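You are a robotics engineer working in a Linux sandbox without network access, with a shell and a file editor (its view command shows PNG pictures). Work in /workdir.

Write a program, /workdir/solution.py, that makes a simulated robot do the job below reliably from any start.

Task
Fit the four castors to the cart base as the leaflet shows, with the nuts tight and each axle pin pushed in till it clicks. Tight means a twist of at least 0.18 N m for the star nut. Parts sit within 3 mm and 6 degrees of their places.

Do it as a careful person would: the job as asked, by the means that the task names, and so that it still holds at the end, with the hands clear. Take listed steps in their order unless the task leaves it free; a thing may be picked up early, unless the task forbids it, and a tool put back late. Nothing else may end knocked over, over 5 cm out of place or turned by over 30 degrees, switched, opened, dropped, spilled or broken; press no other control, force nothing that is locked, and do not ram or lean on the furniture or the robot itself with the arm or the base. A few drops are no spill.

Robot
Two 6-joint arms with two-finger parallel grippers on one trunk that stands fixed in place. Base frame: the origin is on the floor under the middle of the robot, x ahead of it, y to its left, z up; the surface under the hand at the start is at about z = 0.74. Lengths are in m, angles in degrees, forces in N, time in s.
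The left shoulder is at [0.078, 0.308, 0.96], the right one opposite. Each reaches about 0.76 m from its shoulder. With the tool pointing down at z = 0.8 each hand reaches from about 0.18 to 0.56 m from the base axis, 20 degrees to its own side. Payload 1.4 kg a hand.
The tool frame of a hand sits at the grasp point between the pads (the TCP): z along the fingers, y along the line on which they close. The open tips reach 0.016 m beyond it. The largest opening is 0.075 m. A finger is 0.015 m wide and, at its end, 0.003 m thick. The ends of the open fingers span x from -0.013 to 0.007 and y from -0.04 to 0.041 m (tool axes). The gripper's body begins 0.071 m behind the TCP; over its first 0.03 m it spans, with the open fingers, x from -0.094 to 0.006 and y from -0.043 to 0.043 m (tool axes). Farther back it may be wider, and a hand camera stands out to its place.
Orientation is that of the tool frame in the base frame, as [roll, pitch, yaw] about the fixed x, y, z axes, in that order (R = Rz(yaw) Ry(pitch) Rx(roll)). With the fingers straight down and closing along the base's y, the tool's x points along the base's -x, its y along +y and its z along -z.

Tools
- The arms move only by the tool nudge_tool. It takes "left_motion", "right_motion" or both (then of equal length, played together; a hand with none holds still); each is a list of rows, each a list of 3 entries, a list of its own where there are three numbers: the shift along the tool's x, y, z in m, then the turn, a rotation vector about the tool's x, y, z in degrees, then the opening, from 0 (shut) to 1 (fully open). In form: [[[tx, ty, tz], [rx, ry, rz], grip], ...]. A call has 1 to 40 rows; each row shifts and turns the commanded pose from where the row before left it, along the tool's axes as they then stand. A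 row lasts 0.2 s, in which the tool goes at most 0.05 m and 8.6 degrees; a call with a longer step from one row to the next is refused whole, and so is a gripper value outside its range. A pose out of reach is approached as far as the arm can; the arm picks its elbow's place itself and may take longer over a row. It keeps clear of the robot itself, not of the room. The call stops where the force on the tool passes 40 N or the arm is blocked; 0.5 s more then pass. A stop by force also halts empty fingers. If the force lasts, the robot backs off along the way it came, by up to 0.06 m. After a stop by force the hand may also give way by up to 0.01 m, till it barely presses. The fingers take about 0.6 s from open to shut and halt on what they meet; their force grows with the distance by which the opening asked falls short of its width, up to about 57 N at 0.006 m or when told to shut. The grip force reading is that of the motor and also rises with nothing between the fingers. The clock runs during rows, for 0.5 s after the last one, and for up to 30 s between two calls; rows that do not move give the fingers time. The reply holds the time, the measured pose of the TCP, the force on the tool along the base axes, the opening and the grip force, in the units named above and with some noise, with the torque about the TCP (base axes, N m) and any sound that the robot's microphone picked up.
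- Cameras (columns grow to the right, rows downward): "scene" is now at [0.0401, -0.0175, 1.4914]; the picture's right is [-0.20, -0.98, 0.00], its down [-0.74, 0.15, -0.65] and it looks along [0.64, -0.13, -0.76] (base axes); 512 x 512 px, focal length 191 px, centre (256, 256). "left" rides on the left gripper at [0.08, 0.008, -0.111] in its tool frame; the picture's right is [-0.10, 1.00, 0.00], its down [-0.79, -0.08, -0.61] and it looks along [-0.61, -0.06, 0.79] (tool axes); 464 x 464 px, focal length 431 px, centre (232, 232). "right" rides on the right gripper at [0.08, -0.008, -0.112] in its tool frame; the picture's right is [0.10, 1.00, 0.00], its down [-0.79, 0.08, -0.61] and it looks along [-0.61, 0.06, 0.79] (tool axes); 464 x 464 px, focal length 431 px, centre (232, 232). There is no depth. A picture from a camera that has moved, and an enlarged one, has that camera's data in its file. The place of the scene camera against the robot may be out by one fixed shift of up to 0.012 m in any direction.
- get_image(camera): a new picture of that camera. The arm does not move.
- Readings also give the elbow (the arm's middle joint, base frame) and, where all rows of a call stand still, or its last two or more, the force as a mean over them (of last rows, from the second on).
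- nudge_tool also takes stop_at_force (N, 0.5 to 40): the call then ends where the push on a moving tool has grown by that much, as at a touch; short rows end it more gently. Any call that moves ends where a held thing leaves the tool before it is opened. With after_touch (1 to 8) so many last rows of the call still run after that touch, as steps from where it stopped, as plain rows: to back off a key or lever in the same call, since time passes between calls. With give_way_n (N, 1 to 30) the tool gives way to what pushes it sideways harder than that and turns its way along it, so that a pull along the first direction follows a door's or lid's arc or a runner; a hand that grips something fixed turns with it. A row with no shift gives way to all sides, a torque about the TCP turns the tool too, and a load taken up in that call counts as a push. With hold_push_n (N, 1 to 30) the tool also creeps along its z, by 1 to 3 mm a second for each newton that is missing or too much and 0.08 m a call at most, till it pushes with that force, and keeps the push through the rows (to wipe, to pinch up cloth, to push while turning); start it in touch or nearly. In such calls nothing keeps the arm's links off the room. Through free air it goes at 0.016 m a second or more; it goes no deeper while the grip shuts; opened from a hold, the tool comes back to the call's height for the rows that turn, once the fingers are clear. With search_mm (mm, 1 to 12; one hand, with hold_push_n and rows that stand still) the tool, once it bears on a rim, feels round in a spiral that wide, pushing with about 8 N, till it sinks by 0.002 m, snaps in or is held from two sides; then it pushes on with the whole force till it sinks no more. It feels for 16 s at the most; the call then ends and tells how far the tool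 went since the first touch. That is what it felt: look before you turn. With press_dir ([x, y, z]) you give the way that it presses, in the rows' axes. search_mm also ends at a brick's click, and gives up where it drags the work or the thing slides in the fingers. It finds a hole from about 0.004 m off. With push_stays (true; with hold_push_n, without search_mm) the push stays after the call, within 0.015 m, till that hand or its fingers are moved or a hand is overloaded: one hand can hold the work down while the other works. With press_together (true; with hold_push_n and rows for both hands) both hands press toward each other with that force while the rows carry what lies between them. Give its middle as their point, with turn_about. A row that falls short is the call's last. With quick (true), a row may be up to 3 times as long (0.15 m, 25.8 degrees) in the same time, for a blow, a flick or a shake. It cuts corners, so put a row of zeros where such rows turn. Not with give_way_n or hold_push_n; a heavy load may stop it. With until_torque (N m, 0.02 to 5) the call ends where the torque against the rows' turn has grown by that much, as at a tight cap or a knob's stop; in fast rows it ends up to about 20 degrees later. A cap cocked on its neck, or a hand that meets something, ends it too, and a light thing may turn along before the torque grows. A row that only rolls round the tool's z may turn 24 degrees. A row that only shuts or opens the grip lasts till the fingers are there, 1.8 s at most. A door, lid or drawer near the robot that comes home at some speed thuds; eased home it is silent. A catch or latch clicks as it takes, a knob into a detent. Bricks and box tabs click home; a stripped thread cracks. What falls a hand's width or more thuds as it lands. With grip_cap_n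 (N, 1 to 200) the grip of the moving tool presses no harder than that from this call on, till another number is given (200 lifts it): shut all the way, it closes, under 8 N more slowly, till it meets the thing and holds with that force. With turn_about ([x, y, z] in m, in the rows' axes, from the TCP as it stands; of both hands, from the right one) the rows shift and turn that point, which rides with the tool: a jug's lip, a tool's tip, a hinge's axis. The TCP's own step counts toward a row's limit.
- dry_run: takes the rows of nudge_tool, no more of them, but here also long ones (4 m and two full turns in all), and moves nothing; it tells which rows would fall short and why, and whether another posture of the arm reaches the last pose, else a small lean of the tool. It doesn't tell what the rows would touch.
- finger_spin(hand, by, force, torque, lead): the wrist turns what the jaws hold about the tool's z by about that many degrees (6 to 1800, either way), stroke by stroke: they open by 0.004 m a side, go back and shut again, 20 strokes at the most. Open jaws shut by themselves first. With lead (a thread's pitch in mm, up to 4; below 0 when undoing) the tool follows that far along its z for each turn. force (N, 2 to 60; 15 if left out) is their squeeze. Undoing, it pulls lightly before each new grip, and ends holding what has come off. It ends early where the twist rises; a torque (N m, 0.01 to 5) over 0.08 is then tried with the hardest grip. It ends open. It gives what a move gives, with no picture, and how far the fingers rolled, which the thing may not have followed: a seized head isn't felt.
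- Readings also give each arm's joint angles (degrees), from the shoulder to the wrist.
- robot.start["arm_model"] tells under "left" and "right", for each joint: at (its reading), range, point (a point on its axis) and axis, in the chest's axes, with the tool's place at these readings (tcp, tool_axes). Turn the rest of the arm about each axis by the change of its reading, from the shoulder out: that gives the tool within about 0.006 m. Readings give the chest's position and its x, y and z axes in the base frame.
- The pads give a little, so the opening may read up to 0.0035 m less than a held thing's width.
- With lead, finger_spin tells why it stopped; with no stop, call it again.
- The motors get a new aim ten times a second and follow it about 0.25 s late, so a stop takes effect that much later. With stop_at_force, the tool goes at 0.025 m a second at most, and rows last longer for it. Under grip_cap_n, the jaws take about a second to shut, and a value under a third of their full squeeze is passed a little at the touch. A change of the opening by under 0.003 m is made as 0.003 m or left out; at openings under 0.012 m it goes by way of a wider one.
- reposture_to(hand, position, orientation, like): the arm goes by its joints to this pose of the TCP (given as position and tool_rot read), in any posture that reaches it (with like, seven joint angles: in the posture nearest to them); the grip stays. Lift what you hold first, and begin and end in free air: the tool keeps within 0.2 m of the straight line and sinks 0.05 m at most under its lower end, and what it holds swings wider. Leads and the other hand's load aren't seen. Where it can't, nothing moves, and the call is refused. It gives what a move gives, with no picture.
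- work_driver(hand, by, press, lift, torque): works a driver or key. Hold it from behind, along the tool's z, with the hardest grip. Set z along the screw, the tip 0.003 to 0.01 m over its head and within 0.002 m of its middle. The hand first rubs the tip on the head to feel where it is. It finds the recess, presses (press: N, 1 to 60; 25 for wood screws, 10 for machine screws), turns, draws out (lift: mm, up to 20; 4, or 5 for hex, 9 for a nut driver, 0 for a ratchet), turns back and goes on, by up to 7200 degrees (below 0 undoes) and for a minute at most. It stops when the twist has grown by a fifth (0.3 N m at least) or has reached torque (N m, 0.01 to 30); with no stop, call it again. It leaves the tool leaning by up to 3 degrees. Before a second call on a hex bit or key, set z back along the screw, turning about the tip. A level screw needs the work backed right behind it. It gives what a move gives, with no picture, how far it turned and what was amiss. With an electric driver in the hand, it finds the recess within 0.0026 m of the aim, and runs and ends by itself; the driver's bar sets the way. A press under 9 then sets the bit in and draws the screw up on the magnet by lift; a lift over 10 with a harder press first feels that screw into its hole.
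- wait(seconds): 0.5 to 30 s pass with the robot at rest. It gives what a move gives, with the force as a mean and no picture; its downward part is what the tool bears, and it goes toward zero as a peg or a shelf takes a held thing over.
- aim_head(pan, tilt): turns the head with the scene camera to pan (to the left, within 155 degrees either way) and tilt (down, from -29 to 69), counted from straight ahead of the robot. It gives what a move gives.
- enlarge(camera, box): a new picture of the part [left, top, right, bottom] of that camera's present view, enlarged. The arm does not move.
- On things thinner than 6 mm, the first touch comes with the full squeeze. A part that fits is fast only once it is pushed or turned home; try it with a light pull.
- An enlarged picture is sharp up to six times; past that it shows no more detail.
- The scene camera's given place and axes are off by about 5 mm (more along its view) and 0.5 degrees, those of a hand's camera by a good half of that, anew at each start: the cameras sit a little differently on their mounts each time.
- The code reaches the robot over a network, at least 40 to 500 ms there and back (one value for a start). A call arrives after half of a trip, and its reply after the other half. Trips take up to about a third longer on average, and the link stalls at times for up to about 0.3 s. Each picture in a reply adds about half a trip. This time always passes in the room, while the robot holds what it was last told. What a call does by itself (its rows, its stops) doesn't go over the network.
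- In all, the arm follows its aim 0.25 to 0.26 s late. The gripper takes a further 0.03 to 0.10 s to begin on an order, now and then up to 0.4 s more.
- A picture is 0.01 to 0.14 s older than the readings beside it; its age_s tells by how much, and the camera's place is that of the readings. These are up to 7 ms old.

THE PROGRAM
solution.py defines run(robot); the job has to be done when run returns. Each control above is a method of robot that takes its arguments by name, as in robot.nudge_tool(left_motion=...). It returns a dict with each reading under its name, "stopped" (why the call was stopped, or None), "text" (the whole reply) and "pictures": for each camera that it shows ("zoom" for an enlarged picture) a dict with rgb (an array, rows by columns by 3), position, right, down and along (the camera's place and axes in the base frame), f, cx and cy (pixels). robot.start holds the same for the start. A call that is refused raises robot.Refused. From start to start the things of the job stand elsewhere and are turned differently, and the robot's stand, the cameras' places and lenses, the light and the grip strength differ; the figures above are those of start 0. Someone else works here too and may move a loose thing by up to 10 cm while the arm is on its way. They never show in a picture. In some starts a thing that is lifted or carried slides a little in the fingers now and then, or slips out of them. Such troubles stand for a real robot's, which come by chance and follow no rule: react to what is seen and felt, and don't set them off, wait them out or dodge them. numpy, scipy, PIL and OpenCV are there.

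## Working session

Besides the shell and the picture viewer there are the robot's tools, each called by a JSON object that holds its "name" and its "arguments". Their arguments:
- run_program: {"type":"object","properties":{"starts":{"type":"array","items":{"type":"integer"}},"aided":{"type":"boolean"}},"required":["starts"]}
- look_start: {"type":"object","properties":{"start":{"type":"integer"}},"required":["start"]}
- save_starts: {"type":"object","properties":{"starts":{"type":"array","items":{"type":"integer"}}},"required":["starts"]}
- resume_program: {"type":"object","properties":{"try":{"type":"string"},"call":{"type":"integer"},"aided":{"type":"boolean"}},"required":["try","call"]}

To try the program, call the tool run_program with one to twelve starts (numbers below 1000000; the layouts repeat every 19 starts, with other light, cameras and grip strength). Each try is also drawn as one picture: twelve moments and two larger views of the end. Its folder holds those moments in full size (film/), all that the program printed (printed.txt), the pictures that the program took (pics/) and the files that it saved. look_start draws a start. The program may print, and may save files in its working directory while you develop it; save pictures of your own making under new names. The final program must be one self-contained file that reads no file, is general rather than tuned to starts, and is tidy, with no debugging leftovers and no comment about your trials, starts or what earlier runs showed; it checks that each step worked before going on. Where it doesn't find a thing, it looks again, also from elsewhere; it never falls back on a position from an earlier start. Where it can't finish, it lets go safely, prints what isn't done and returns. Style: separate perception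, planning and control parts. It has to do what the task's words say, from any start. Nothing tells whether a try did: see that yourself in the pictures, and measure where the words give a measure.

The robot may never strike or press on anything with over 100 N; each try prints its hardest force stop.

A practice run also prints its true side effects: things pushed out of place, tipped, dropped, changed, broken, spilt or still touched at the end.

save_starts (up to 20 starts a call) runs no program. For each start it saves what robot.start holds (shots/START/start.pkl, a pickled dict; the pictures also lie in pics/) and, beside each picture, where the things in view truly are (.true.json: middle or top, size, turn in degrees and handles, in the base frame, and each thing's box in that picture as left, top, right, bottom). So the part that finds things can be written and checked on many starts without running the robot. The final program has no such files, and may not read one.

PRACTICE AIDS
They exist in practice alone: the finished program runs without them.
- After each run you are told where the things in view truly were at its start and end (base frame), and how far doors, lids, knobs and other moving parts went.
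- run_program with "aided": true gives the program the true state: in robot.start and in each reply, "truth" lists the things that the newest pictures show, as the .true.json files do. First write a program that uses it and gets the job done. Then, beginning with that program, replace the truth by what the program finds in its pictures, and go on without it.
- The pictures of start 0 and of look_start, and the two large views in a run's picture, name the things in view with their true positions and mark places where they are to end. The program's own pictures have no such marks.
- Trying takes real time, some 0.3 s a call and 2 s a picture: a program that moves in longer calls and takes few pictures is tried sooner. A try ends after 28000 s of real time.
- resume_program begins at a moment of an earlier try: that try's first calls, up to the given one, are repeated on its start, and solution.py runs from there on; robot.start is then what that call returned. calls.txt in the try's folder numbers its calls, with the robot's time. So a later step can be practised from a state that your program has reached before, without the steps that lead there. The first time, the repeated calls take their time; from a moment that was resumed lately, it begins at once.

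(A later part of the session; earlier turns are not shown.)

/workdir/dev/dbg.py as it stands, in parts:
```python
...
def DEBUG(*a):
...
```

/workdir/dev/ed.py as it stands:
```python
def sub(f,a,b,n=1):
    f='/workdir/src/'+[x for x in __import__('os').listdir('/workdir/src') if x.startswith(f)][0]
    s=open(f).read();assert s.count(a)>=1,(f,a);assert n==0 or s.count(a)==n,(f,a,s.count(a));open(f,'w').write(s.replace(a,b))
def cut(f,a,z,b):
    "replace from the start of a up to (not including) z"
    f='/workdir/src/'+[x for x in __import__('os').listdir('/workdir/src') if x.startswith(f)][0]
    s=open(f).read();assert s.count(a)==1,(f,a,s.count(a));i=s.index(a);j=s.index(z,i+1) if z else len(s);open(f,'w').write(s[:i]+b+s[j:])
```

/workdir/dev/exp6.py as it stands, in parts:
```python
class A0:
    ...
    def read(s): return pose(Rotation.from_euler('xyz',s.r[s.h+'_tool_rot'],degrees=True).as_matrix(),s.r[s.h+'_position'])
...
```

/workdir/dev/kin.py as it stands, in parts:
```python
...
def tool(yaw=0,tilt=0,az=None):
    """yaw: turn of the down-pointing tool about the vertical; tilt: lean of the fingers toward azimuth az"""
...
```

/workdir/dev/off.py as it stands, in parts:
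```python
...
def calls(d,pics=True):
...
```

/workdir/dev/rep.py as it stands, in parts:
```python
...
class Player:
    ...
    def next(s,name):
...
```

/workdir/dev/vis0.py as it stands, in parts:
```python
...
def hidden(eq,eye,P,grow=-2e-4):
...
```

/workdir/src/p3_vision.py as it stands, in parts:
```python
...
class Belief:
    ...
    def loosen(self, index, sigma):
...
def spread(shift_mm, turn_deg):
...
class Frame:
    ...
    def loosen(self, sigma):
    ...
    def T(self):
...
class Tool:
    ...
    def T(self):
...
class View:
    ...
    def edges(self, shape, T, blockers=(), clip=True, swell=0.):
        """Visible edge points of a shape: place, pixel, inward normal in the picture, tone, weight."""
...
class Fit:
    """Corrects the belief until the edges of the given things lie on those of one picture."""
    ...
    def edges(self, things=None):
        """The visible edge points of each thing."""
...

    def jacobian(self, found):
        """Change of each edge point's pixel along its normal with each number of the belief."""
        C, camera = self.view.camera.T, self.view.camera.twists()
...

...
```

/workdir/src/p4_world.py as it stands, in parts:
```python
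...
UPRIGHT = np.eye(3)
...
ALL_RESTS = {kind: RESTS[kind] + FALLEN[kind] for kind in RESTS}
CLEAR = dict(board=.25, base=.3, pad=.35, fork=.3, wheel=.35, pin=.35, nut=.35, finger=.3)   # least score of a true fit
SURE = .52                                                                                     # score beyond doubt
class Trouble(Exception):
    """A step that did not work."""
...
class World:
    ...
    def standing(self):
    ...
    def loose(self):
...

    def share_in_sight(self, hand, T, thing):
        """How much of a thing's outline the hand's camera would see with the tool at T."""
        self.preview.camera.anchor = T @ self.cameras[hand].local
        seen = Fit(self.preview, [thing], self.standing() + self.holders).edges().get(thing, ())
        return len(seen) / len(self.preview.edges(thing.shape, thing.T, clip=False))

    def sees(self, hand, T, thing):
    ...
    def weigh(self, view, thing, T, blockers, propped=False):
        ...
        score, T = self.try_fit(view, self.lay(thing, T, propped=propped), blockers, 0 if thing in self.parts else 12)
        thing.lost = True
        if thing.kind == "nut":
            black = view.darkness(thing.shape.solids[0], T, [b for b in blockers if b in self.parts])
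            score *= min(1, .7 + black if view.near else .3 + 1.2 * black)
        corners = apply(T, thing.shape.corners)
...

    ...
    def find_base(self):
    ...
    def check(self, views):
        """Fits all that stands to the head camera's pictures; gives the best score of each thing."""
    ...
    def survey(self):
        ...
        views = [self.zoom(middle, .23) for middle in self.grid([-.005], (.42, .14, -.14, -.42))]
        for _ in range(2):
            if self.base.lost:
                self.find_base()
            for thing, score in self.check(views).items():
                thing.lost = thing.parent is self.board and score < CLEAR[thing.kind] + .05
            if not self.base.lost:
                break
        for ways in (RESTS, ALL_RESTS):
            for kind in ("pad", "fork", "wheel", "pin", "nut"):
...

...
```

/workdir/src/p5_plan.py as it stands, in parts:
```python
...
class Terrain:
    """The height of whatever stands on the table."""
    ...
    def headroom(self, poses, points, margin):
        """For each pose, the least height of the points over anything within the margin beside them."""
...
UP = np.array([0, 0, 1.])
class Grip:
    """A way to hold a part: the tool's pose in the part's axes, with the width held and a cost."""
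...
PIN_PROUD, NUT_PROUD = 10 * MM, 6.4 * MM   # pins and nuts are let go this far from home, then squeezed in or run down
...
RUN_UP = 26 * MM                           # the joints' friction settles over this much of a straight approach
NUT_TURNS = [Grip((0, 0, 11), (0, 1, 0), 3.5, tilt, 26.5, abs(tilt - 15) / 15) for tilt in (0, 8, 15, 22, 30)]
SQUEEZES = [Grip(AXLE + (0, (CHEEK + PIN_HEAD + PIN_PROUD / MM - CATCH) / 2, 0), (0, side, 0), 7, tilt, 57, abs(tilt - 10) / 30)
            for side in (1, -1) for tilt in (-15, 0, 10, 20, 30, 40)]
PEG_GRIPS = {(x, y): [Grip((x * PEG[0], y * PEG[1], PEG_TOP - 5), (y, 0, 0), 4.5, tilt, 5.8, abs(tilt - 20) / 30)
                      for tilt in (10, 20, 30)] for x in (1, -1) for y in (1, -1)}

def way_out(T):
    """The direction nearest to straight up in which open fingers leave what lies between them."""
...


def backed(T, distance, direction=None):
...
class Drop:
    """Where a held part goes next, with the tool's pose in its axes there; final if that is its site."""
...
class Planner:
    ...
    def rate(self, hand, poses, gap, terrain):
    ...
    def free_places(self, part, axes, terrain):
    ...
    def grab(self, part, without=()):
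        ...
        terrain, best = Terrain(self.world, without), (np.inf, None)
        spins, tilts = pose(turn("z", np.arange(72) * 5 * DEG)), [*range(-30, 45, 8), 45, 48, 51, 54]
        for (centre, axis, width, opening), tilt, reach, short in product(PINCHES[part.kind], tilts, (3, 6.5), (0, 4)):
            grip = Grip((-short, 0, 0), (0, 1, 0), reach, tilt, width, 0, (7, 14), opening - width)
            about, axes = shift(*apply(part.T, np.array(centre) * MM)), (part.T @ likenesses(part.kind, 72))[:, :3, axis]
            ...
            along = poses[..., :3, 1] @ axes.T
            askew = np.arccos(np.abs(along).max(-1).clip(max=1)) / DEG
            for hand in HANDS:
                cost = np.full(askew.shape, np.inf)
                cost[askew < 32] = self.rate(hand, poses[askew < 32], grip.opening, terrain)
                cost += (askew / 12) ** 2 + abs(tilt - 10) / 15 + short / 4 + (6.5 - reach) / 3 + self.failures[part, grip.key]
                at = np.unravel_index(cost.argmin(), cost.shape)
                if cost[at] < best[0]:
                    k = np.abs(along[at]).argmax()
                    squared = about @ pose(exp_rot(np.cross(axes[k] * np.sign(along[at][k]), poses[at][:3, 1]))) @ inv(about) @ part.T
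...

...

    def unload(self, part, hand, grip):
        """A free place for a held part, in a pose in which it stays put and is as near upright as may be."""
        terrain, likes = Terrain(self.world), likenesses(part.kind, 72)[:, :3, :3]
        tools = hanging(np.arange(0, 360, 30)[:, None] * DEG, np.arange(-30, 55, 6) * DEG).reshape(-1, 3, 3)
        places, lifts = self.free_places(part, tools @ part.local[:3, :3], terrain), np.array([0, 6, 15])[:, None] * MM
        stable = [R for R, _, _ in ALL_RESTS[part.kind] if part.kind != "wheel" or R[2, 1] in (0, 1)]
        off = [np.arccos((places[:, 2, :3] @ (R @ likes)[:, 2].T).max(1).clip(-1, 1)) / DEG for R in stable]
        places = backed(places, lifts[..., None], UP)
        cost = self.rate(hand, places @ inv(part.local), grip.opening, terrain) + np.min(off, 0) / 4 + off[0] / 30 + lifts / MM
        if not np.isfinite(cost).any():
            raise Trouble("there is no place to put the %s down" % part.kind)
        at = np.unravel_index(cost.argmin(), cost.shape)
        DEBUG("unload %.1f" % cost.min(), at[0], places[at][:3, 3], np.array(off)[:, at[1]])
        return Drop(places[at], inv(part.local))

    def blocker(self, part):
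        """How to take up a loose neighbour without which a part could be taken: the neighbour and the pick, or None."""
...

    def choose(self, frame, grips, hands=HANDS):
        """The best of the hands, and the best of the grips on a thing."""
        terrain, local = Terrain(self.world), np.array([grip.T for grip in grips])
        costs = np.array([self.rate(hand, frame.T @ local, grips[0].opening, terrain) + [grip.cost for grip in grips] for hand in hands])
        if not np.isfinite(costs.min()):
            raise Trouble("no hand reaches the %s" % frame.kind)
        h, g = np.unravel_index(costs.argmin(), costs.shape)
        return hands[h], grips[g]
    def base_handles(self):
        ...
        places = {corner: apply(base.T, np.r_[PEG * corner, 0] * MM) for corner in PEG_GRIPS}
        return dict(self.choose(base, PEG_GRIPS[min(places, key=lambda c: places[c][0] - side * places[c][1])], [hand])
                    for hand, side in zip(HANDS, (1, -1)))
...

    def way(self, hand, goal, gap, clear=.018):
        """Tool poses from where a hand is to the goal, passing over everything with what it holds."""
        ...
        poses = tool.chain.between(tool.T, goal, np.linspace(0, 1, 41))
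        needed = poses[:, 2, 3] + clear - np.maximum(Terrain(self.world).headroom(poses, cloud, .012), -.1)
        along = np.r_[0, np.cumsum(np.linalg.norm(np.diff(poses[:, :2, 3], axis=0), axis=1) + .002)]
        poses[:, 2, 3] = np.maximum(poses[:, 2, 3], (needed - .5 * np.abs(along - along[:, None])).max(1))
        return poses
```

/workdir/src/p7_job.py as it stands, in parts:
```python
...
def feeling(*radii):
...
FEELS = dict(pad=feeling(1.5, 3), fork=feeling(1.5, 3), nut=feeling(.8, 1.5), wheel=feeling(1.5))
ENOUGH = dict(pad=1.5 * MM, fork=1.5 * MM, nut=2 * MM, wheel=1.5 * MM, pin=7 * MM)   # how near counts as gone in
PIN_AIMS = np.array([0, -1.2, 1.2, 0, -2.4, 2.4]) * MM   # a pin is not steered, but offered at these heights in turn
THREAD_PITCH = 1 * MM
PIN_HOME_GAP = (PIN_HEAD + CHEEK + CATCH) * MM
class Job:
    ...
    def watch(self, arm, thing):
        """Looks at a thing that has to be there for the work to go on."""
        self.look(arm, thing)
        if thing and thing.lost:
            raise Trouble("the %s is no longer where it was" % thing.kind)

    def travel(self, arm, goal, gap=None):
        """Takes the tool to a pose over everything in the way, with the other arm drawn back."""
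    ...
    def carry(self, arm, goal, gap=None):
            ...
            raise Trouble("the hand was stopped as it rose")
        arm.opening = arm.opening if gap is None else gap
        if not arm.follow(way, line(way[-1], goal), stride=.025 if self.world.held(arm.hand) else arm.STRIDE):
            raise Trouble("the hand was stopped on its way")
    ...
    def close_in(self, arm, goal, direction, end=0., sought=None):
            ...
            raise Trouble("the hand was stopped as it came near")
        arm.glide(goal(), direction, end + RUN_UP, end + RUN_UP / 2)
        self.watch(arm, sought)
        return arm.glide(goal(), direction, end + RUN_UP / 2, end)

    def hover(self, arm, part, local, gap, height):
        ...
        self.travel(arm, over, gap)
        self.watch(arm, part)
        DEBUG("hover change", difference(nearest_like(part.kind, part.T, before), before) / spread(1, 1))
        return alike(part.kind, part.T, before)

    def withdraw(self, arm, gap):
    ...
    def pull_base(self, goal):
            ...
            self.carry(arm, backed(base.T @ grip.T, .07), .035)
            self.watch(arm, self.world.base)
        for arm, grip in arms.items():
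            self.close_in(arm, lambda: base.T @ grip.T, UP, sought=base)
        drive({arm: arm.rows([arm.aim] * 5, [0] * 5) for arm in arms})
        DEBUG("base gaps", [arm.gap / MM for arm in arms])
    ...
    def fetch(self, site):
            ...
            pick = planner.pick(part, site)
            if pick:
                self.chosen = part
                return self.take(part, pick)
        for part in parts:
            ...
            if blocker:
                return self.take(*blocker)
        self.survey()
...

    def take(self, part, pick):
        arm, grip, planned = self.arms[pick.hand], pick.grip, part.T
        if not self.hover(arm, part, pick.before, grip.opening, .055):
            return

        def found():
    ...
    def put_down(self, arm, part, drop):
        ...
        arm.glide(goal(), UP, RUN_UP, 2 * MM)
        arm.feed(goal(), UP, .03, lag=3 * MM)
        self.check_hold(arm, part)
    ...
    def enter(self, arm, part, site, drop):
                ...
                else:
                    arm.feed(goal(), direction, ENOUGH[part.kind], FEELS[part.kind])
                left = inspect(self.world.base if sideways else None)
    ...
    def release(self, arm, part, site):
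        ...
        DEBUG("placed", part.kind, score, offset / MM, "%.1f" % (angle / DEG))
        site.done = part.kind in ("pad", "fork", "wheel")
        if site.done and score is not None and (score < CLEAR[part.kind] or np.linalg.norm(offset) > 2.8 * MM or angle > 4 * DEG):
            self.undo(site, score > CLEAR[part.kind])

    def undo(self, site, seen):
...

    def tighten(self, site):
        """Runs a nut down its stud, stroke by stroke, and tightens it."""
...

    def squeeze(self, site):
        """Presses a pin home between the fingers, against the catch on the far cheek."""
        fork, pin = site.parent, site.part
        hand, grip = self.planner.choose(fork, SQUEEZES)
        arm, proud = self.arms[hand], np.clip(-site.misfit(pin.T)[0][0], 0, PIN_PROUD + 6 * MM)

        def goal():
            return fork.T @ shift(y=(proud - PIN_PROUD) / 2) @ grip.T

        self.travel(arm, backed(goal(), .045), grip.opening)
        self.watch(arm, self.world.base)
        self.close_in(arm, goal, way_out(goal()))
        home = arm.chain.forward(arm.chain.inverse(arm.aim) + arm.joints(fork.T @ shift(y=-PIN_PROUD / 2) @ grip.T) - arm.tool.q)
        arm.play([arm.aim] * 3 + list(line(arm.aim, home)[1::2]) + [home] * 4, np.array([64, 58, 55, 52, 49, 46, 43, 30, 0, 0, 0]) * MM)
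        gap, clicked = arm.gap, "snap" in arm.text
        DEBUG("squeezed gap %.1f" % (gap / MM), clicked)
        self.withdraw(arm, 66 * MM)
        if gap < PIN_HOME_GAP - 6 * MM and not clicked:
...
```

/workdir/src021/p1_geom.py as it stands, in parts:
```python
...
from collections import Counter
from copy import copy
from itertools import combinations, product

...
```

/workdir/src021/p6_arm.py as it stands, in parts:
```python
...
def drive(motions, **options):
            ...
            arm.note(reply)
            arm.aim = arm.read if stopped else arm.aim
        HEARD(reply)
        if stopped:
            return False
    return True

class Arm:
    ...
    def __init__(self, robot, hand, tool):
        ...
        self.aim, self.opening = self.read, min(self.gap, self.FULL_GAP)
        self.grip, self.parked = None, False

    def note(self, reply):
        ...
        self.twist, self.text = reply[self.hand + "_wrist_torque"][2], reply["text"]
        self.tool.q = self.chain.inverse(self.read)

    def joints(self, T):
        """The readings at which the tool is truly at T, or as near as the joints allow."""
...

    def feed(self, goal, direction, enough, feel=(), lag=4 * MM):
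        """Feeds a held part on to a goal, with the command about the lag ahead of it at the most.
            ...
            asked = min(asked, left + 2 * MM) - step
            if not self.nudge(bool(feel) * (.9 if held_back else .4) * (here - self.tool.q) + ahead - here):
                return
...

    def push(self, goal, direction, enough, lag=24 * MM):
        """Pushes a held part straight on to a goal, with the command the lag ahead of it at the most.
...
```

```bash
cd /workdir; cat > /tmp/e2.py <<'E'
exec(open('/workdir/dev/ed.py').read())
# ---- world
sub('p4','''    def share_in_sight(self, hand, T, thing):
        """How much of a thing's outline the hand's camera would see with the tool at T."""
        self.preview.camera.anchor = T @ self.cameras[hand].local
        seen = Fit(self.preview, [thing], self.standing() + self.holders).edges().get(thing, ())
        return len(seen) / len(self.preview.edges(thing.shape, thing.T, clip=False))
''','''    def share_in_sight(self, hand, T, thing):
        """How much of a thing's outline the hand's camera would see with the tool at T."""
        self.preview.camera.anchor = T @ self.cameras[hand].local
        return Fit(self.preview, [thing], self.standing() + self.holders).share(thing)
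''')
sub('p3','''    def jacobian(self, found):
        """Change''','''    def share(self, thing):
        """How much of a thing's outline is in the picture and not hidden."""
        return len(self.edges([thing]).get(thing, ())) / max(1, len(self.view.edges(thing.shape, thing.T, clip=False)))

    def jacobian(self, found):
        """Change''')
sub('p4','''        thing.lost = True
        if thing.kind == "nut":''','''        thing.lost = True
        if view.near:
            score *= min(1, 2 * Fit(view, [thing], blockers).share(thing))
        if thing.kind == "nut":''')
sub('p4','.7 + black if view.near','.85 + black if view.near')
sub('p4','''        for _ in range(2):
            if self.base.lost:
                self.find_base()
            for thing, score in self.check(views).items():
                thing.lost = thing.parent is self.board and score < CLEAR[thing.kind] + .05
            if not self.base.lost:
                break
''','''        for least in (SURE, CLEAR["base"]):
            if self.base.lost:
                self.find_base()
            self.base.loosen(spread((2, 2, 0), (0, 0, 1)))
            for thing, score in self.check(views).items():
                thing.lost = thing.parent is self.board and score < (least if thing is self.base else CLEAR[thing.kind] + .05)
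            if not self.base.lost:
                break
''')
# ---- plan
sub('p5','def way(self, hand, goal, gap, clear=.018):','def way(self, hand, goal, gap, clear=.035):')
sub('p5','headroom(poses, cloud, .012), -.1)','headroom(poses, cloud, .016), -.1)')
sub('p5','needed - .5 * np.abs','needed - .35 * np.abs')
sub('p5','''def way_out(T):''','''ATTITUDES = hanging(0, np.arange(-42, 55, 6)[:, None] * DEG, np.arange(-45, 46, 15) * DEG).reshape(-1, 3, 3)
SETTLES = dict(pad=25, fork=45, nut=22, wheel=8, pin=25)   # let go within so many degrees of upright, a part ends upright


def tipped(kind, ups, rest=UPRIGHT):
    """By how many degrees a part is off one of its rests, given the way up in its own axes."""
    return np.arccos((ups @ (rest @ likenesses(kind, 72)[:, :3, :3])[:, 2].T).max(-1).clip(-1, 1)) / DEG


def settling(kind, ups):
    """The cost of letting a part go with these ways up: by how far it has to fall, and how it then lies."""
    rests = [R for R, _, _ in ALL_RESTS[kind] if kind != "wheel" or R[2, 1] in (0, 1)]
    return np.min([3 * (tipped(kind, ups, R) / (25 if k else SETTLES[kind])) ** 2 + tipped(kind, R[2]) / 9 + 3 * (k > 0)
                   for k, R in enumerate(rests)], 0)


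def way_out(T):''')
sub('p5','''            askew = np.arccos(np.abs(along).max(-1).clip(max=1)) / DEG
            for hand in HANDS:
                cost = np.full(askew.shape, np.inf)
                cost[askew < 32] = self.rate(hand, poses[askew < 32], grip.opening, terrain)
''','''            askew = np.arccos(np.abs(along).max(-1).clip(max=1)) / DEG
            square = askew < 32
            ups = np.einsum("nij,kj->nki", (inv(part.T) @ poses[square])[:, :3, :3], ATTITUDES[:, 2])
            outlook = (settling(part.kind, ups) + awkward).min(1)
            for hand in HANDS:
                cost = np.full(askew.shape, np.inf)
                cost[square] = self.rate(hand, poses[square], grip.opening, terrain) + outlook
''')
sub('p5','''        spins, tilts = pose(turn("z", np.arange(72) * 5 * DEG)), [*range(-30, 45, 8), 45, 48, 51, 54]
''','''        spins, tilts = pose(turn("z", np.arange(72) * 5 * DEG)), [*range(-30, 45, 8), 45, 48, 51, 54]
        awkward = 4 * (ATTITUDES[:, 2, 2] + 1) + 4 * ATTITUDES[:, 2, 1] ** 2
''')
cut('p5','''    def unload(self''','''    def blocker(self''','''    def unload(self, part, hand, grip):
        """A free place for a held part, in a pose in which it stays put and is as near upright as may be."""
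        terrain, best = Terrain(self.world), (np.inf, None)
        attitudes, lifts = ATTITUDES @ part.local[:3, :3], np.array([0, 6, 15])[:, None] * MM
        for least, axes in sorted(zip(settling(part.kind, attitudes[:, 2]), attitudes), key=lambda a: a[0]):
            if least < best[0]:
                places = backed(self.free_places(part, turn("z", np.arange(0, 360, 30) * DEG) @ axes, terrain), lifts[..., None], UP)
                cost = least + self.rate(hand, places @ inv(part.local), grip.opening, terrain) + lifts / MM
                if cost.size and cost.min() < best[0]:
                    best = cost.min(), places[np.unravel_index(cost.argmin(), cost.shape)]
        if best[1] is None:
            raise Trouble("there is no place to put the %s down" % part.kind)
        DEBUG("unload %.1f" % best[0], best[1][:3, 3], tipped(part.kind, best[1][2, :3]), (best[1] @ inv(part.local))[2, :3])
        return Drop(best[1], inv(part.local))

''')
sub('p5','''    def choose(self, frame, grips, hands=HANDS):
        """The best of the hands, and the best of the grips on a thing."""
        terrain, local = Terrain(self.world), np.array([grip.T for grip in grips])
        costs = np.array([self.rate(hand, frame.T @ local, grips[0].opening, terrain) + [grip.cost for grip in grips] for hand in hands])
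        if not np.isfinite(costs.min()):
            raise Trouble("no hand reaches the %s" % frame.kind)
''','''    def choose(self, T, grips, hands=HANDS, without=()):
        """The best of the hands, and the best of the grips on a thing at T."""
        terrain, local = Terrain(self.world, without), np.array([grip.T for grip in grips])
        costs = np.array([self.rate(hand, T @ local, grips[0].opening, terrain) + [grip.cost for grip in grips] for hand in hands])
        if not np.isfinite(costs.min()):
            raise Trouble("no hand reaches there")
''')
sub('p5','self.choose(base, PEG_GRIPS','self.choose(base.T, PEG_GRIPS')
sub('p5','''SQUEEZES = [Grip(AXLE + (0, (CHEEK + PIN_HEAD + PIN_PROUD / MM - CATCH) / 2, 0), (0, side, 0), 7, tilt, 57, abs(tilt - 10) / 30)
''','''SQUEEZES = [Grip(AXLE + (0, (CHEEK + PIN_HEAD - CATCH) / 2, 0), (0, side, 0), 7, tilt, 58, abs(tilt - 10) / 30)
''')
# ---- arm
sub('p6','''            arm.aim = arm.read if stopped else arm.aim
''','''            if stopped:
                arm.aim, arm.astray = arm.read, arm.astray or "until_torque" not in options
''')
sub('p6','self.grip, self.parked = None, False','self.grip, self.parked, self.astray = None, False, False')
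sub('p6','''        self.tool.q = self.chain.inverse(self.read)

''','''        self.tool.q, self.posture = self.chain.inverse(self.read), list(reply[self.hand + "_joint angles"])

    def resume(self):
        """After a stop it is not known what the joints are told; in free air, this tells them anew."""
        angles = Rotation.from_matrix(self.read[:3, :3]).as_euler("xyz", degrees=True)
        try:
            aim = self.read
            self.note(self.robot.reposture_to(hand=self.hand, position=aim[:3, 3].tolist(), orientation=angles.tolist(), like=self.posture))
            self.aim, self.astray = aim, False
        except self.robot.Refused:
            pass

''')
cut('p6','''    def feed(self''','''    def push(self''','''    def feed(self, goal, direction, enough, feel, lag):
        """Feeds a held part on to a goal, with the command about the lag ahead of it at the most.

        Where the part is held back it is steered to each of the sideways offsets in turn. Ends with the push taken off."""
        across = np.linalg.svd(direction[None])[2][1:]
        asked, mark, aside, most = self.short_of(goal, direction), np.inf, np.zeros(2), lag + 8 * MM
        for _ in range(len(feel) + 40):
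            left = self.short_of(goal, direction)
            if left < mark - 3 * MM:
                mark, offsets = left, iter(feel)
            step = np.clip(min(asked, left + 2 * MM) - (left - lag), 0, 3 * MM)
            if left < enough and (left - asked > 2.5 * MM or left < -2 * MM):
                break
            held_back = step < MM
            aside, lag = (next(offsets, None), min(lag + .4 * MM, most)) if held_back else (.7 * aside, lag)
            if aside is None:
                break
            level = backed(shift(*aside @ across) @ goal, left, direction)
            here, ahead = self.joints(np.array([level, backed(level, -step, direction)]))
            asked = min(asked, left + 2 * MM) - step
            if not self.nudge((.9 if aside.any() and held_back else .4) * (here - self.tool.q) + ahead - here):
                return
            DEBUG("  feed %.1f left %.1f" % (asked / MM, self.short_of(goal, direction) / MM), aside / MM, difference(self.tool.T, backed(goal, self.short_of(goal, direction), direction)) / spread(1, 1))
        slack = np.clip(min(self.short_of(goal, direction), enough) - asked, 0, None) if left < enough else left - asked - 2 * MM
        here, back = self.joints(np.array([self.tool.T, backed(self.tool.T, slack, direction)]))
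        self.nudge(back - here)

''')
E
python3 /tmp/e2.py; W=120 dev/lg.sh 021_start100 380 400 a | grep feed;  W=120 dev/lg.sh 021_start100 530 575 a | grep -E "feed|entered|gate"; W=120 dev/lg.sh 021_start100 1020 1070 a | grep -E "feed|entered|gate"
```

```text
[393] feed 14.2 left 14.8 [0. 0.] [1.23 1.34 0. 0.02 0.04 0.22]
[394] feed 11.2 left 11.5 [0. 0.] [0.85 1.41 0. -0.08 -0.06 0.13]
[395] feed 8.2 left 8.8 [0. 0.] [0.57 0.8 0. -0.08 -0.06 0.13]
[396] feed 5.2 left 5.8 [0. 0.] [0.68 1. 0. -0.08 0.04 0.12]
[397] feed 2.2 left 2.7 [0. 0.] [0.39 0.69 0. -0.08 0.04 0.12]
[398] feed -0.8 left 0.0 [0. 0.] [0.81 0.3 0. -0.08 -0.05 0.13]
[399] feed -3.8 left 0.0 [0. 0.] [0.72 -0.4 0. -0.08 -0.05 0.03]
[531] entered nut left -0.1 [0.24 -0.32 6.26] 0.2 true-belief [-1.2 -2. 0.7]
[1033] gate wheel aim 0.0 [-0.56 -0.87 37.64] 0.1 true-belief [-1.4 0.5 0.4]
[1034] feed 34.6 left 36.3 [0. 0.] [0.27 0.32 0. 0.16 -0.12 -0.03]
[1035] feed 32.3 left 34.2 [0. 0.] [0.08 0.21 0. 0.16 -0.12 -0.03]
[1036] feed 30.2 left 30.7 [0. 0.] [-0.29 0.22 0. -0.03 0.18 0.02]
[1037] feed 27.2 left 29.3 [0. 0.] [0.11 0.02 0. -0.03 0.08 0.02]
[1038] feed 25.3 left 26.5 [0. 0.] [0.22 0.34 0. -0.03 0.18 0.02]
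[1039] feed 22.5 left 24.2 [0. 0.] [0.83 0.35 0. -0.03 0.08 0.02]
[1040] feed 20.2 left 21.3 [0. 0.] [-0.45 -0.18 0. -0.03 0.18 0.02]
[1041] feed 17.3 left 18.8 [0. 0.] [-0.24 -0.38 0. -0.04 0.08 0.02]
[1042] feed 14.8 left 14.6 [0. 0.] [-0.13 -0.77 0. -0.04 -0.22 -0.09]
[1043] feed 11.8 left 12.8 [0. 0.] [0.17 -0.76 0. -0.04 -0.42 -0.19]
[1044] feed 8.8 left 9.8 [0. 0.] [-0.52 -0.36 0. -0.04 -0.32 -0.09]
[1045] feed 5.8 left 6.4 [0. 0.] [-0.4 -0.25 0. -0.13 -0.12 -0.11]
[1046] feed 2.8 left 4.1 [0. 0.] [0.02 -0.55 0. -0.13 -0.02 -0.11]
[1047] feed 0.1 left 2.8 [0. 0.] [0.81 0.38 0. -0.03 -0.22 -0.09]
[1048] feed -1.2 left -0.1 [0. 0.] [0.04 -0.55 0. -0.04 -0.12 -0.08]
[1049] feed -4.1 left -1.1 [0. 0.] [0.33 0.07 0. -0.03 -0.22 -0.09]
[1051] entered wheel left -0.8 [0.5 0.02 -0.84] 0.3 true-belief [-1.4 0.5 -0.2]
```

```bash
cd /workdir; cat > /tmp/e3.py <<'E'
exec(open('/workdir/dev/ed.py').read())
sub('p6','''        slack = np.clip(min(self.short_of(goal, direction), enough) - asked, 0, None) if left < enough else left - asked - 2 * MM
        here, back = self.joints(np.array([self.tool.T, backed(self.tool.T, slack, direction)]))
''','''        here, back = self.joints(np.array([self.tool.T, backed(self.tool.T, .8 * (self.short_of(goal, direction) - asked), direction)]))
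''')
sub('p6','(.9 if aside.any() and held_back else .4)','(.9 if held_back else .4)')
sub('p6','''        angles = Rotation.from_matrix(self.read[:3, :3]).as_euler("xyz", degrees=True)
        try:
            aim = self.read
            self.note(self.robot.reposture_to(hand=self.hand, position=aim[:3, 3].tolist(), orientation=angles.tolist(), like=self.posture))
            self.aim, self.astray = aim, False
        except self.robot.Refused:
            pass
''','''        aim = self.chain.forward(self.joints(self.tool.T))
        angles = Rotation.from_matrix(aim[:3, :3]).as_euler("xyz", degrees=True)
        with suppress(self.robot.Refused):
            self.note(self.robot.reposture_to(hand=self.hand, position=aim[:3, 3].tolist(), orientation=angles.tolist(), like=self.posture))
            self.aim, self.astray = aim, False
            DEBUG("resumed", (self.chain.inverse(aim) - self.tool.q) / DEG)
''')
sub('p1','from copy import copy\n','from contextlib import suppress\nfrom copy import copy\n')
# ---- job
sub('p7','''ENOUGH = dict(pad=1.5 * MM, fork=1.5 * MM, nut=2 * MM, wheel=1.5 * MM, pin=7 * MM)   # how near counts as gone in
PIN_AIMS = np.array([0, -1.2, 1.2, 0, -2.4, 2.4]) * MM   # a pin is not steered, but offered at these heights in turn
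''','''LAGS = dict(pad=5 * MM, fork=5 * MM, nut=4 * MM, wheel=8 * MM)                          # how hard a part is fed
ENOUGH = dict(pad=1.5 * MM, fork=1.5 * MM, nut=2 * MM, wheel=2 * MM, pin=11.5 * MM)     # how near counts as gone in
PIN_AIMS = np.array([.5, 1.8, -1, .5, 3, -2.4]) * MM   # a pin is not steered, but offered at these heights in turn
''')
sub('p7','ENOUGH[part.kind], FEELS[part.kind])','ENOUGH[part.kind], FEELS[part.kind], LAGS[part.kind])')
sub('p7','arm.feed(goal(), UP, .03, lag=3 * MM)','arm.feed(goal(), UP, 2.5 * MM, 2 * feeling(), 8 * MM)')
sub('p7','''        """Looks at a thing that has to be there for the work to go on."""
        self.look(arm, thing)
        if thing and thing.lost:
            raise Trouble("the %s is no longer where it was" % thing.kind)
''','''        """Looks at a thing that has to be there for the work to go on."""
        scores = self.look(arm, thing)
        if thing and thing.lost:
            raise Trouble("the %s is no longer where it was" % thing.kind)
        return scores
''')
sub('p7','''        arm.opening = arm.opening if gap is None else gap
''','''        if arm.astray:
            arm.resume()
        arm.opening = arm.opening if gap is None else gap
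''')
sub('p7','''        arm.glide(goal(), direction, end + RUN_UP, end + RUN_UP / 2)
        self.watch(arm, sought)
''','''        before = goal()
        arm.glide(before, direction, end + RUN_UP, end + RUN_UP / 2)
        self.watch(arm, sought)
        if np.linalg.norm(difference(goal(), before) / spread(10, 15)) > 1:
            if sought in self.world.loose():
                sought.sighted = False
            raise Trouble("things look different from near by")
''')
sub('p7','''        self.watch(arm, part)
        DEBUG("hover change"''','''        self.watch(arm, part)
        if not part.sighted:
            return self.sight(part)
        DEBUG("hover change"''')
sub('p7','''            if pick:
                return self.take(part, pick)
            if sweep:''','''            if pick:
                return self.take(part, pick, 1.)
            if sweep:''')
sub('p7','return self.take(*blocker)','return self.take(*blocker, 1.)')
sub('p7','''    def take(self, part, pick):
        arm, grip, planned = self.arms[pick.hand], pick.grip, part.T
        if not self.hover(arm, part, pick.before, grip.opening, .055):
            return
''','''    def take(self, part, pick, wear=0.):
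        """Takes up a part; the wear makes the same grip dearer next time even if it works."""
        arm, grip, planned = self.arms[pick.hand], pick.grip, part.T
        if not self.hover(arm, part, pick.before, grip.opening, .055):
            return
        self.planner.failures[part, grip.key] += wear
''')
sub('p7','''            self.watch(arm, self.world.base)
            if not alike(part.kind, part.local, planned):
                break
''','''            self.trust(site.under, self.watch(arm, self.world.base))
            if not alike(part.kind, part.local, planned):
                break
''')
sub('p7','''        site.done = part.kind in ("pad", "fork", "wheel")
''','''        site.done = part.kind in ("pad", "fork", "wheel")
        for other in self.world.loose():
            other.sighted = False
''')
sub('p7','''    def tighten(self, site):''','''    def trust(self, site, scores, least=0.):
        """Takes a better look at a fitted part that is not yet held fast, if it has scored badly."""
        if site and site.done and scores.get(site.part, 1) < (least or CLEAR[site.kind]):
            score = self.watch(self.visit(site.part.middle, site.part), self.world.base).get(site.part, 1)
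            DEBUG("doubted", site.kind, site.corner, scores[site.part], score)
            if score < CLEAR[site.kind]:
                self.undo(site, False)
            return False
        return True

    def tighten(self, site):''')
cut('p7','''    def squeeze(self''','''        gap, clicked''','''    def squeeze(self, site):
        """Presses a pin home between the fingers, against the catch on the far cheek."""
        fork, pin = site.parent, site.part
        proud = np.clip(-site.misfit(pin.T)[0][0], 0, PIN_PROUD + ENOUGH["pin"])
        hand, grip = self.planner.choose(fork.T @ shift(y=proud / 2), SQUEEZES, without=[pin])
        arm = self.arms[hand]

        def goal(out=proud):
            return fork.T @ shift(y=out / 2) @ grip.T

        self.travel(arm, backed(goal(), .045), grip.opening)
        self.watch(arm, self.world.base)
        self.close_in(arm, goal, way_out(goal()))
        outs = np.r_[np.arange(proud + 6 * MM, 0, -3 * MM), -2 * MM, -15 * MM, [-PIN_HOME_GAP] * 3]
        joints = arm.joints(np.array([goal(out) for out in outs.clip(0, proud)]))
        arm.play(arm.chain.forward(arm.chain.inverse(arm.aim) + joints - joints[0]), PIN_HOME_GAP + outs)
''')
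sub('p7','self.withdraw(arm, 66 * MM)','self.withdraw(arm, min(gap + 20 * MM, grip.opening))')
E
python3 /tmp/e3.py; grep -n "def squeeze" -A32 src/p7_job.py; grep -a "squeezed" runs/021_*/log.txt | cut -c6-
```

```text
413:    def squeeze(self, site):
414-        """Presses a pin home between the fingers, against the catch on the far cheek."""
415-        fork, pin = site.parent, site.part
416-        proud = np.clip(-site.misfit(pin.T)[0][0], 0, PIN_PROUD + ENOUGH["pin"])
417-        hand, grip = self.planner.choose(fork.T @ shift(y=proud / 2), SQUEEZES, without=[pin])
418-        arm = self.arms[hand]
419-
420-        def goal(out=proud):
421-            return fork.T @ shift(y=out / 2) @ grip.T
422-
423-        self.travel(arm, backed(goal(), .045), grip.opening)
424-        self.watch(arm, self.world.base)
425-        self.close_in(arm, goal, way_out(goal()))
426-        outs = np.r_[np.arange(proud + 6 * MM, 0, -3 * MM), -2 * MM, -15 * MM, [-PIN_HOME_GAP] * 3]
427-        joints = arm.joints(np.array([goal(out) for out in outs.clip(0, proud)]))
428-        arm.play(arm.chain.forward(arm.chain.inverse(arm.aim) + joints - joints[0]), PIN_HOME_GAP + outs)
429-        gap, clicked = arm.gap, "snap" in arm.text
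430-        DEBUG("squeezed gap %.1f" % (gap / MM), clicked)
431-        self.withdraw(arm, min(gap + 20 * MM, grip.opening))
432-        if gap < PIN_HOME_GAP - 6 * MM and not clicked:
433-            if self.look(arm).get(pin, 0) < CLEAR["pin"]:
434-                self.undo(site, False)
435-            raise Trouble("the fingers missed the pin")
436-        pin.put(backed(nearest_like("pin", site.T, pin.T), max(0, gap - PIN_HOME_GAP), way_in(site)), fork, spread(.5, 1))
437-        site.done = clicked or gap < PIN_HOME_GAP + .5 * MM
438-
439-    # -- the whole
440-
441-    def advance(self, site):
442-        """Does the next thing that a site needs; tells whether it is done."""
443-        world = self.world
444-        holding = [(arm, world.held(hand)) for hand, arm in self.arms.items() if world.held(hand)]
445-        if world.base.lost:
021_start100/log.txt:[1390] squeezed gap 44.8 True
021_start100/log.txt:[1852] squeezed gap 44.8 True
021_start101/log.txt:[1622] squeezed gap 45.2 True
021_start101/log.txt:[1727] squeezed gap 45.2 True
021_start102/log.txt:[1784] squeezed gap 45.3 True
021_start102/log.txt:[1912] squeezed gap 45.3 True
021_start102/log.txt:[2117] squeezed gap 45.0 True
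021_start102/log.txt:[2171] squeezed gap 45.3 True
021_start103/log.txt:[1528] squeezed gap 45.1 True
021_start109/log.txt:[1490] squeezed gap 44.9 True
021_start109/log.txt:[1544] squeezed gap 45.4 True
021_start109/log.txt:[1740] squeezed gap 44.9 True
021_start109/log.txt:[1792] squeezed gap 44.9 True
```

```bash
cd /workdir; grep -a "no longer where" runs/0[12]*/log.txt | sed 's/runs.//; s/.log.txt:/ /; s/TROUBLE the//; s/ is no longer where it was//' | tr '\n' ';' | cut -c1-1500; echo; cat dev/moves.py | head -20; python3 - <<'E'
exec(open('/workdir/dev/off.py').read())
for s in range(100,110):
    C=calls('021_start%d'%s,False);last=None;out=[]
    for n,c in enumerate(C):
        for t in c[2].get('truth') or []:
            if t['name']=='cart base':
                p=np.array(t['centre'])
                if last is not None and np.linalg.norm(p-last)>.006: out.append('%d:%s'%(n,np.round((p-last)[:2]*1e3).astype(int)))
                last=p
    print(s,' '.join(out))
E
```

```text
011_start14     raise Trouble("a %s" % thing.kind);011_start14 <run_path>.Trouble: a base;018_start1 [560] TROUBLE a nut;018_start1 [570] TROUBLE a nut;018_start1 [593] TROUBLE a nut;018_start1 [713] TROUBLE a nut;018_start1 [722] TROUBLE a nut;018_start1 [729] TROUBLE a nut;018_start1 [736] TROUBLE a nut;018_start1 [743] TROUBLE a nut;018_start1 [752] TROUBLE a nut;018_start1 [759] TROUBLE a nut;018_start1 [759] FAILED a nut;018_start1 [766] TROUBLE a nut;018_start1 [773] TROUBLE a nut;018_start1 [780] TROUBLE a nut;018_start1 [787] TROUBLE a nut;018_start1 [794] TROUBLE a nut;018_start1 [803] TROUBLE a nut;018_start1 [810] TROUBLE a nut;018_start1 [810] FAILED a nut;018_start1 [817] TROUBLE a nut;018_start1 [824] TROUBLE a nut;018_start1 [831] TROUBLE a nut;018_start1 [838] TROUBLE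 a nut;018_start1 [847] TROUBLE a nut;018_start1 [854] TROUBLE a nut;018_start1 [861] TROUBLE a nut;018_start1 [861] FAILED a nut;018_start16 [315] TROUBLE a pad;018_start7 [181] TROUBLE a pad;018_start7 [1927] TROUBLE a nut;019_start18 [834]  pin;019_start18 [1109]  base;019_start21 [931]  base;019_start21 [1133]  pin;019_start21 [1362] FAILED the pin;019_start21 <run_path>.Trouble: the pin;019_start4 [814]  base;020_start10 [287]  base;020_start10 [486]  pin;020_start10 [499]  pin;020_start10 [680]  pin;020_start10 [680] FAILED the pin;020_start19 [668]  pin;020_start19 [675]  pin;020_start19 [1191] FAILED the pin;020_start19 <run_path>.Trouble: the pin;020_start22 [377]  base;020_start22 [1450]

"""moves.py RUN KIND: true moves of parts that are not near a closed hand"""
exec(open('/workdir/dev/off.py').read())
run=sys.argv[1];C=calls(run,False);known=[]
for n,c in enumerate(C):
    tr=c[2].get('truth') if isinstance(c[2],dict) else None
    for t in tr or []:
        if NAMES.get(t['name']) not in sys.argv[2:]: continue
        p=np.array(t['centre'])
        if p[2]>.775: continue
        d=[np.linalg.norm(p-k[0]) for k in known]
        if not d or min(d)>.004: known.append([p,n,n,t['tilt'],t['name']])
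        else: known[int(np.argmin(d))][2]=n
for k in known: print(k[4],np.round(k[0],3).tolist(),'calls',k[1],k[2],'tilt',k[3])
100 34:[-27   2] 35:[-21   2] 36:[-18   2] 37:[-16   2] 38:[-20   2] 39:[-14   1] 40:[-6  1]
101 59:[-28  -2] 60:[-17  -2] 61:[-19  -3] 62:[-17   0] 63:[-15  -1] 64:[-15   0] 65:[-6 -1]
102 34:[-23  -2] 35:[-18  -3] 36:[-17  -3] 37:[-14  -3] 38:[-15  -3] 39:[-16  -4]
103 34:[-26   4] 35:[-18   2] 36:[-18   2] 37:[-19   4] 38:[-13   3] 39:[-18   2]
104 66:[-23   2] 67:[-23   3] 68:[-15   3] 105:[-15   2] 106:[-11   2] 107:[-11   2] 108:[-8  2] 109:[-10   2]
105 34:[-22  -2] 35:[-23  -5] 36:[-15  -4] 37:[-19  -6] 38:[-16  -5] 39:[-16  -5] 40:[-8 -3]
106 34:[-27   2] 35:[-21   3] 36:[-16   2] 37:[-18   2] 38:[-16   1] 39:[-17   2]
107 34:[-26   4] 35:[-20   2] 36:[-20   3] 37:[-14   2] 38:[-16   2] 39:[-18   3]
108 34:[-30   0] 35:[-22   0] 36:[-16   1] 37:[-18   0] 38:[-18  -1] 39:[-18   0]
109 34:[-26   4] 35:[-16   2] 36:[-19   3] 37:[-17   4] 38:[-16   3] 39:[-16   3]
```

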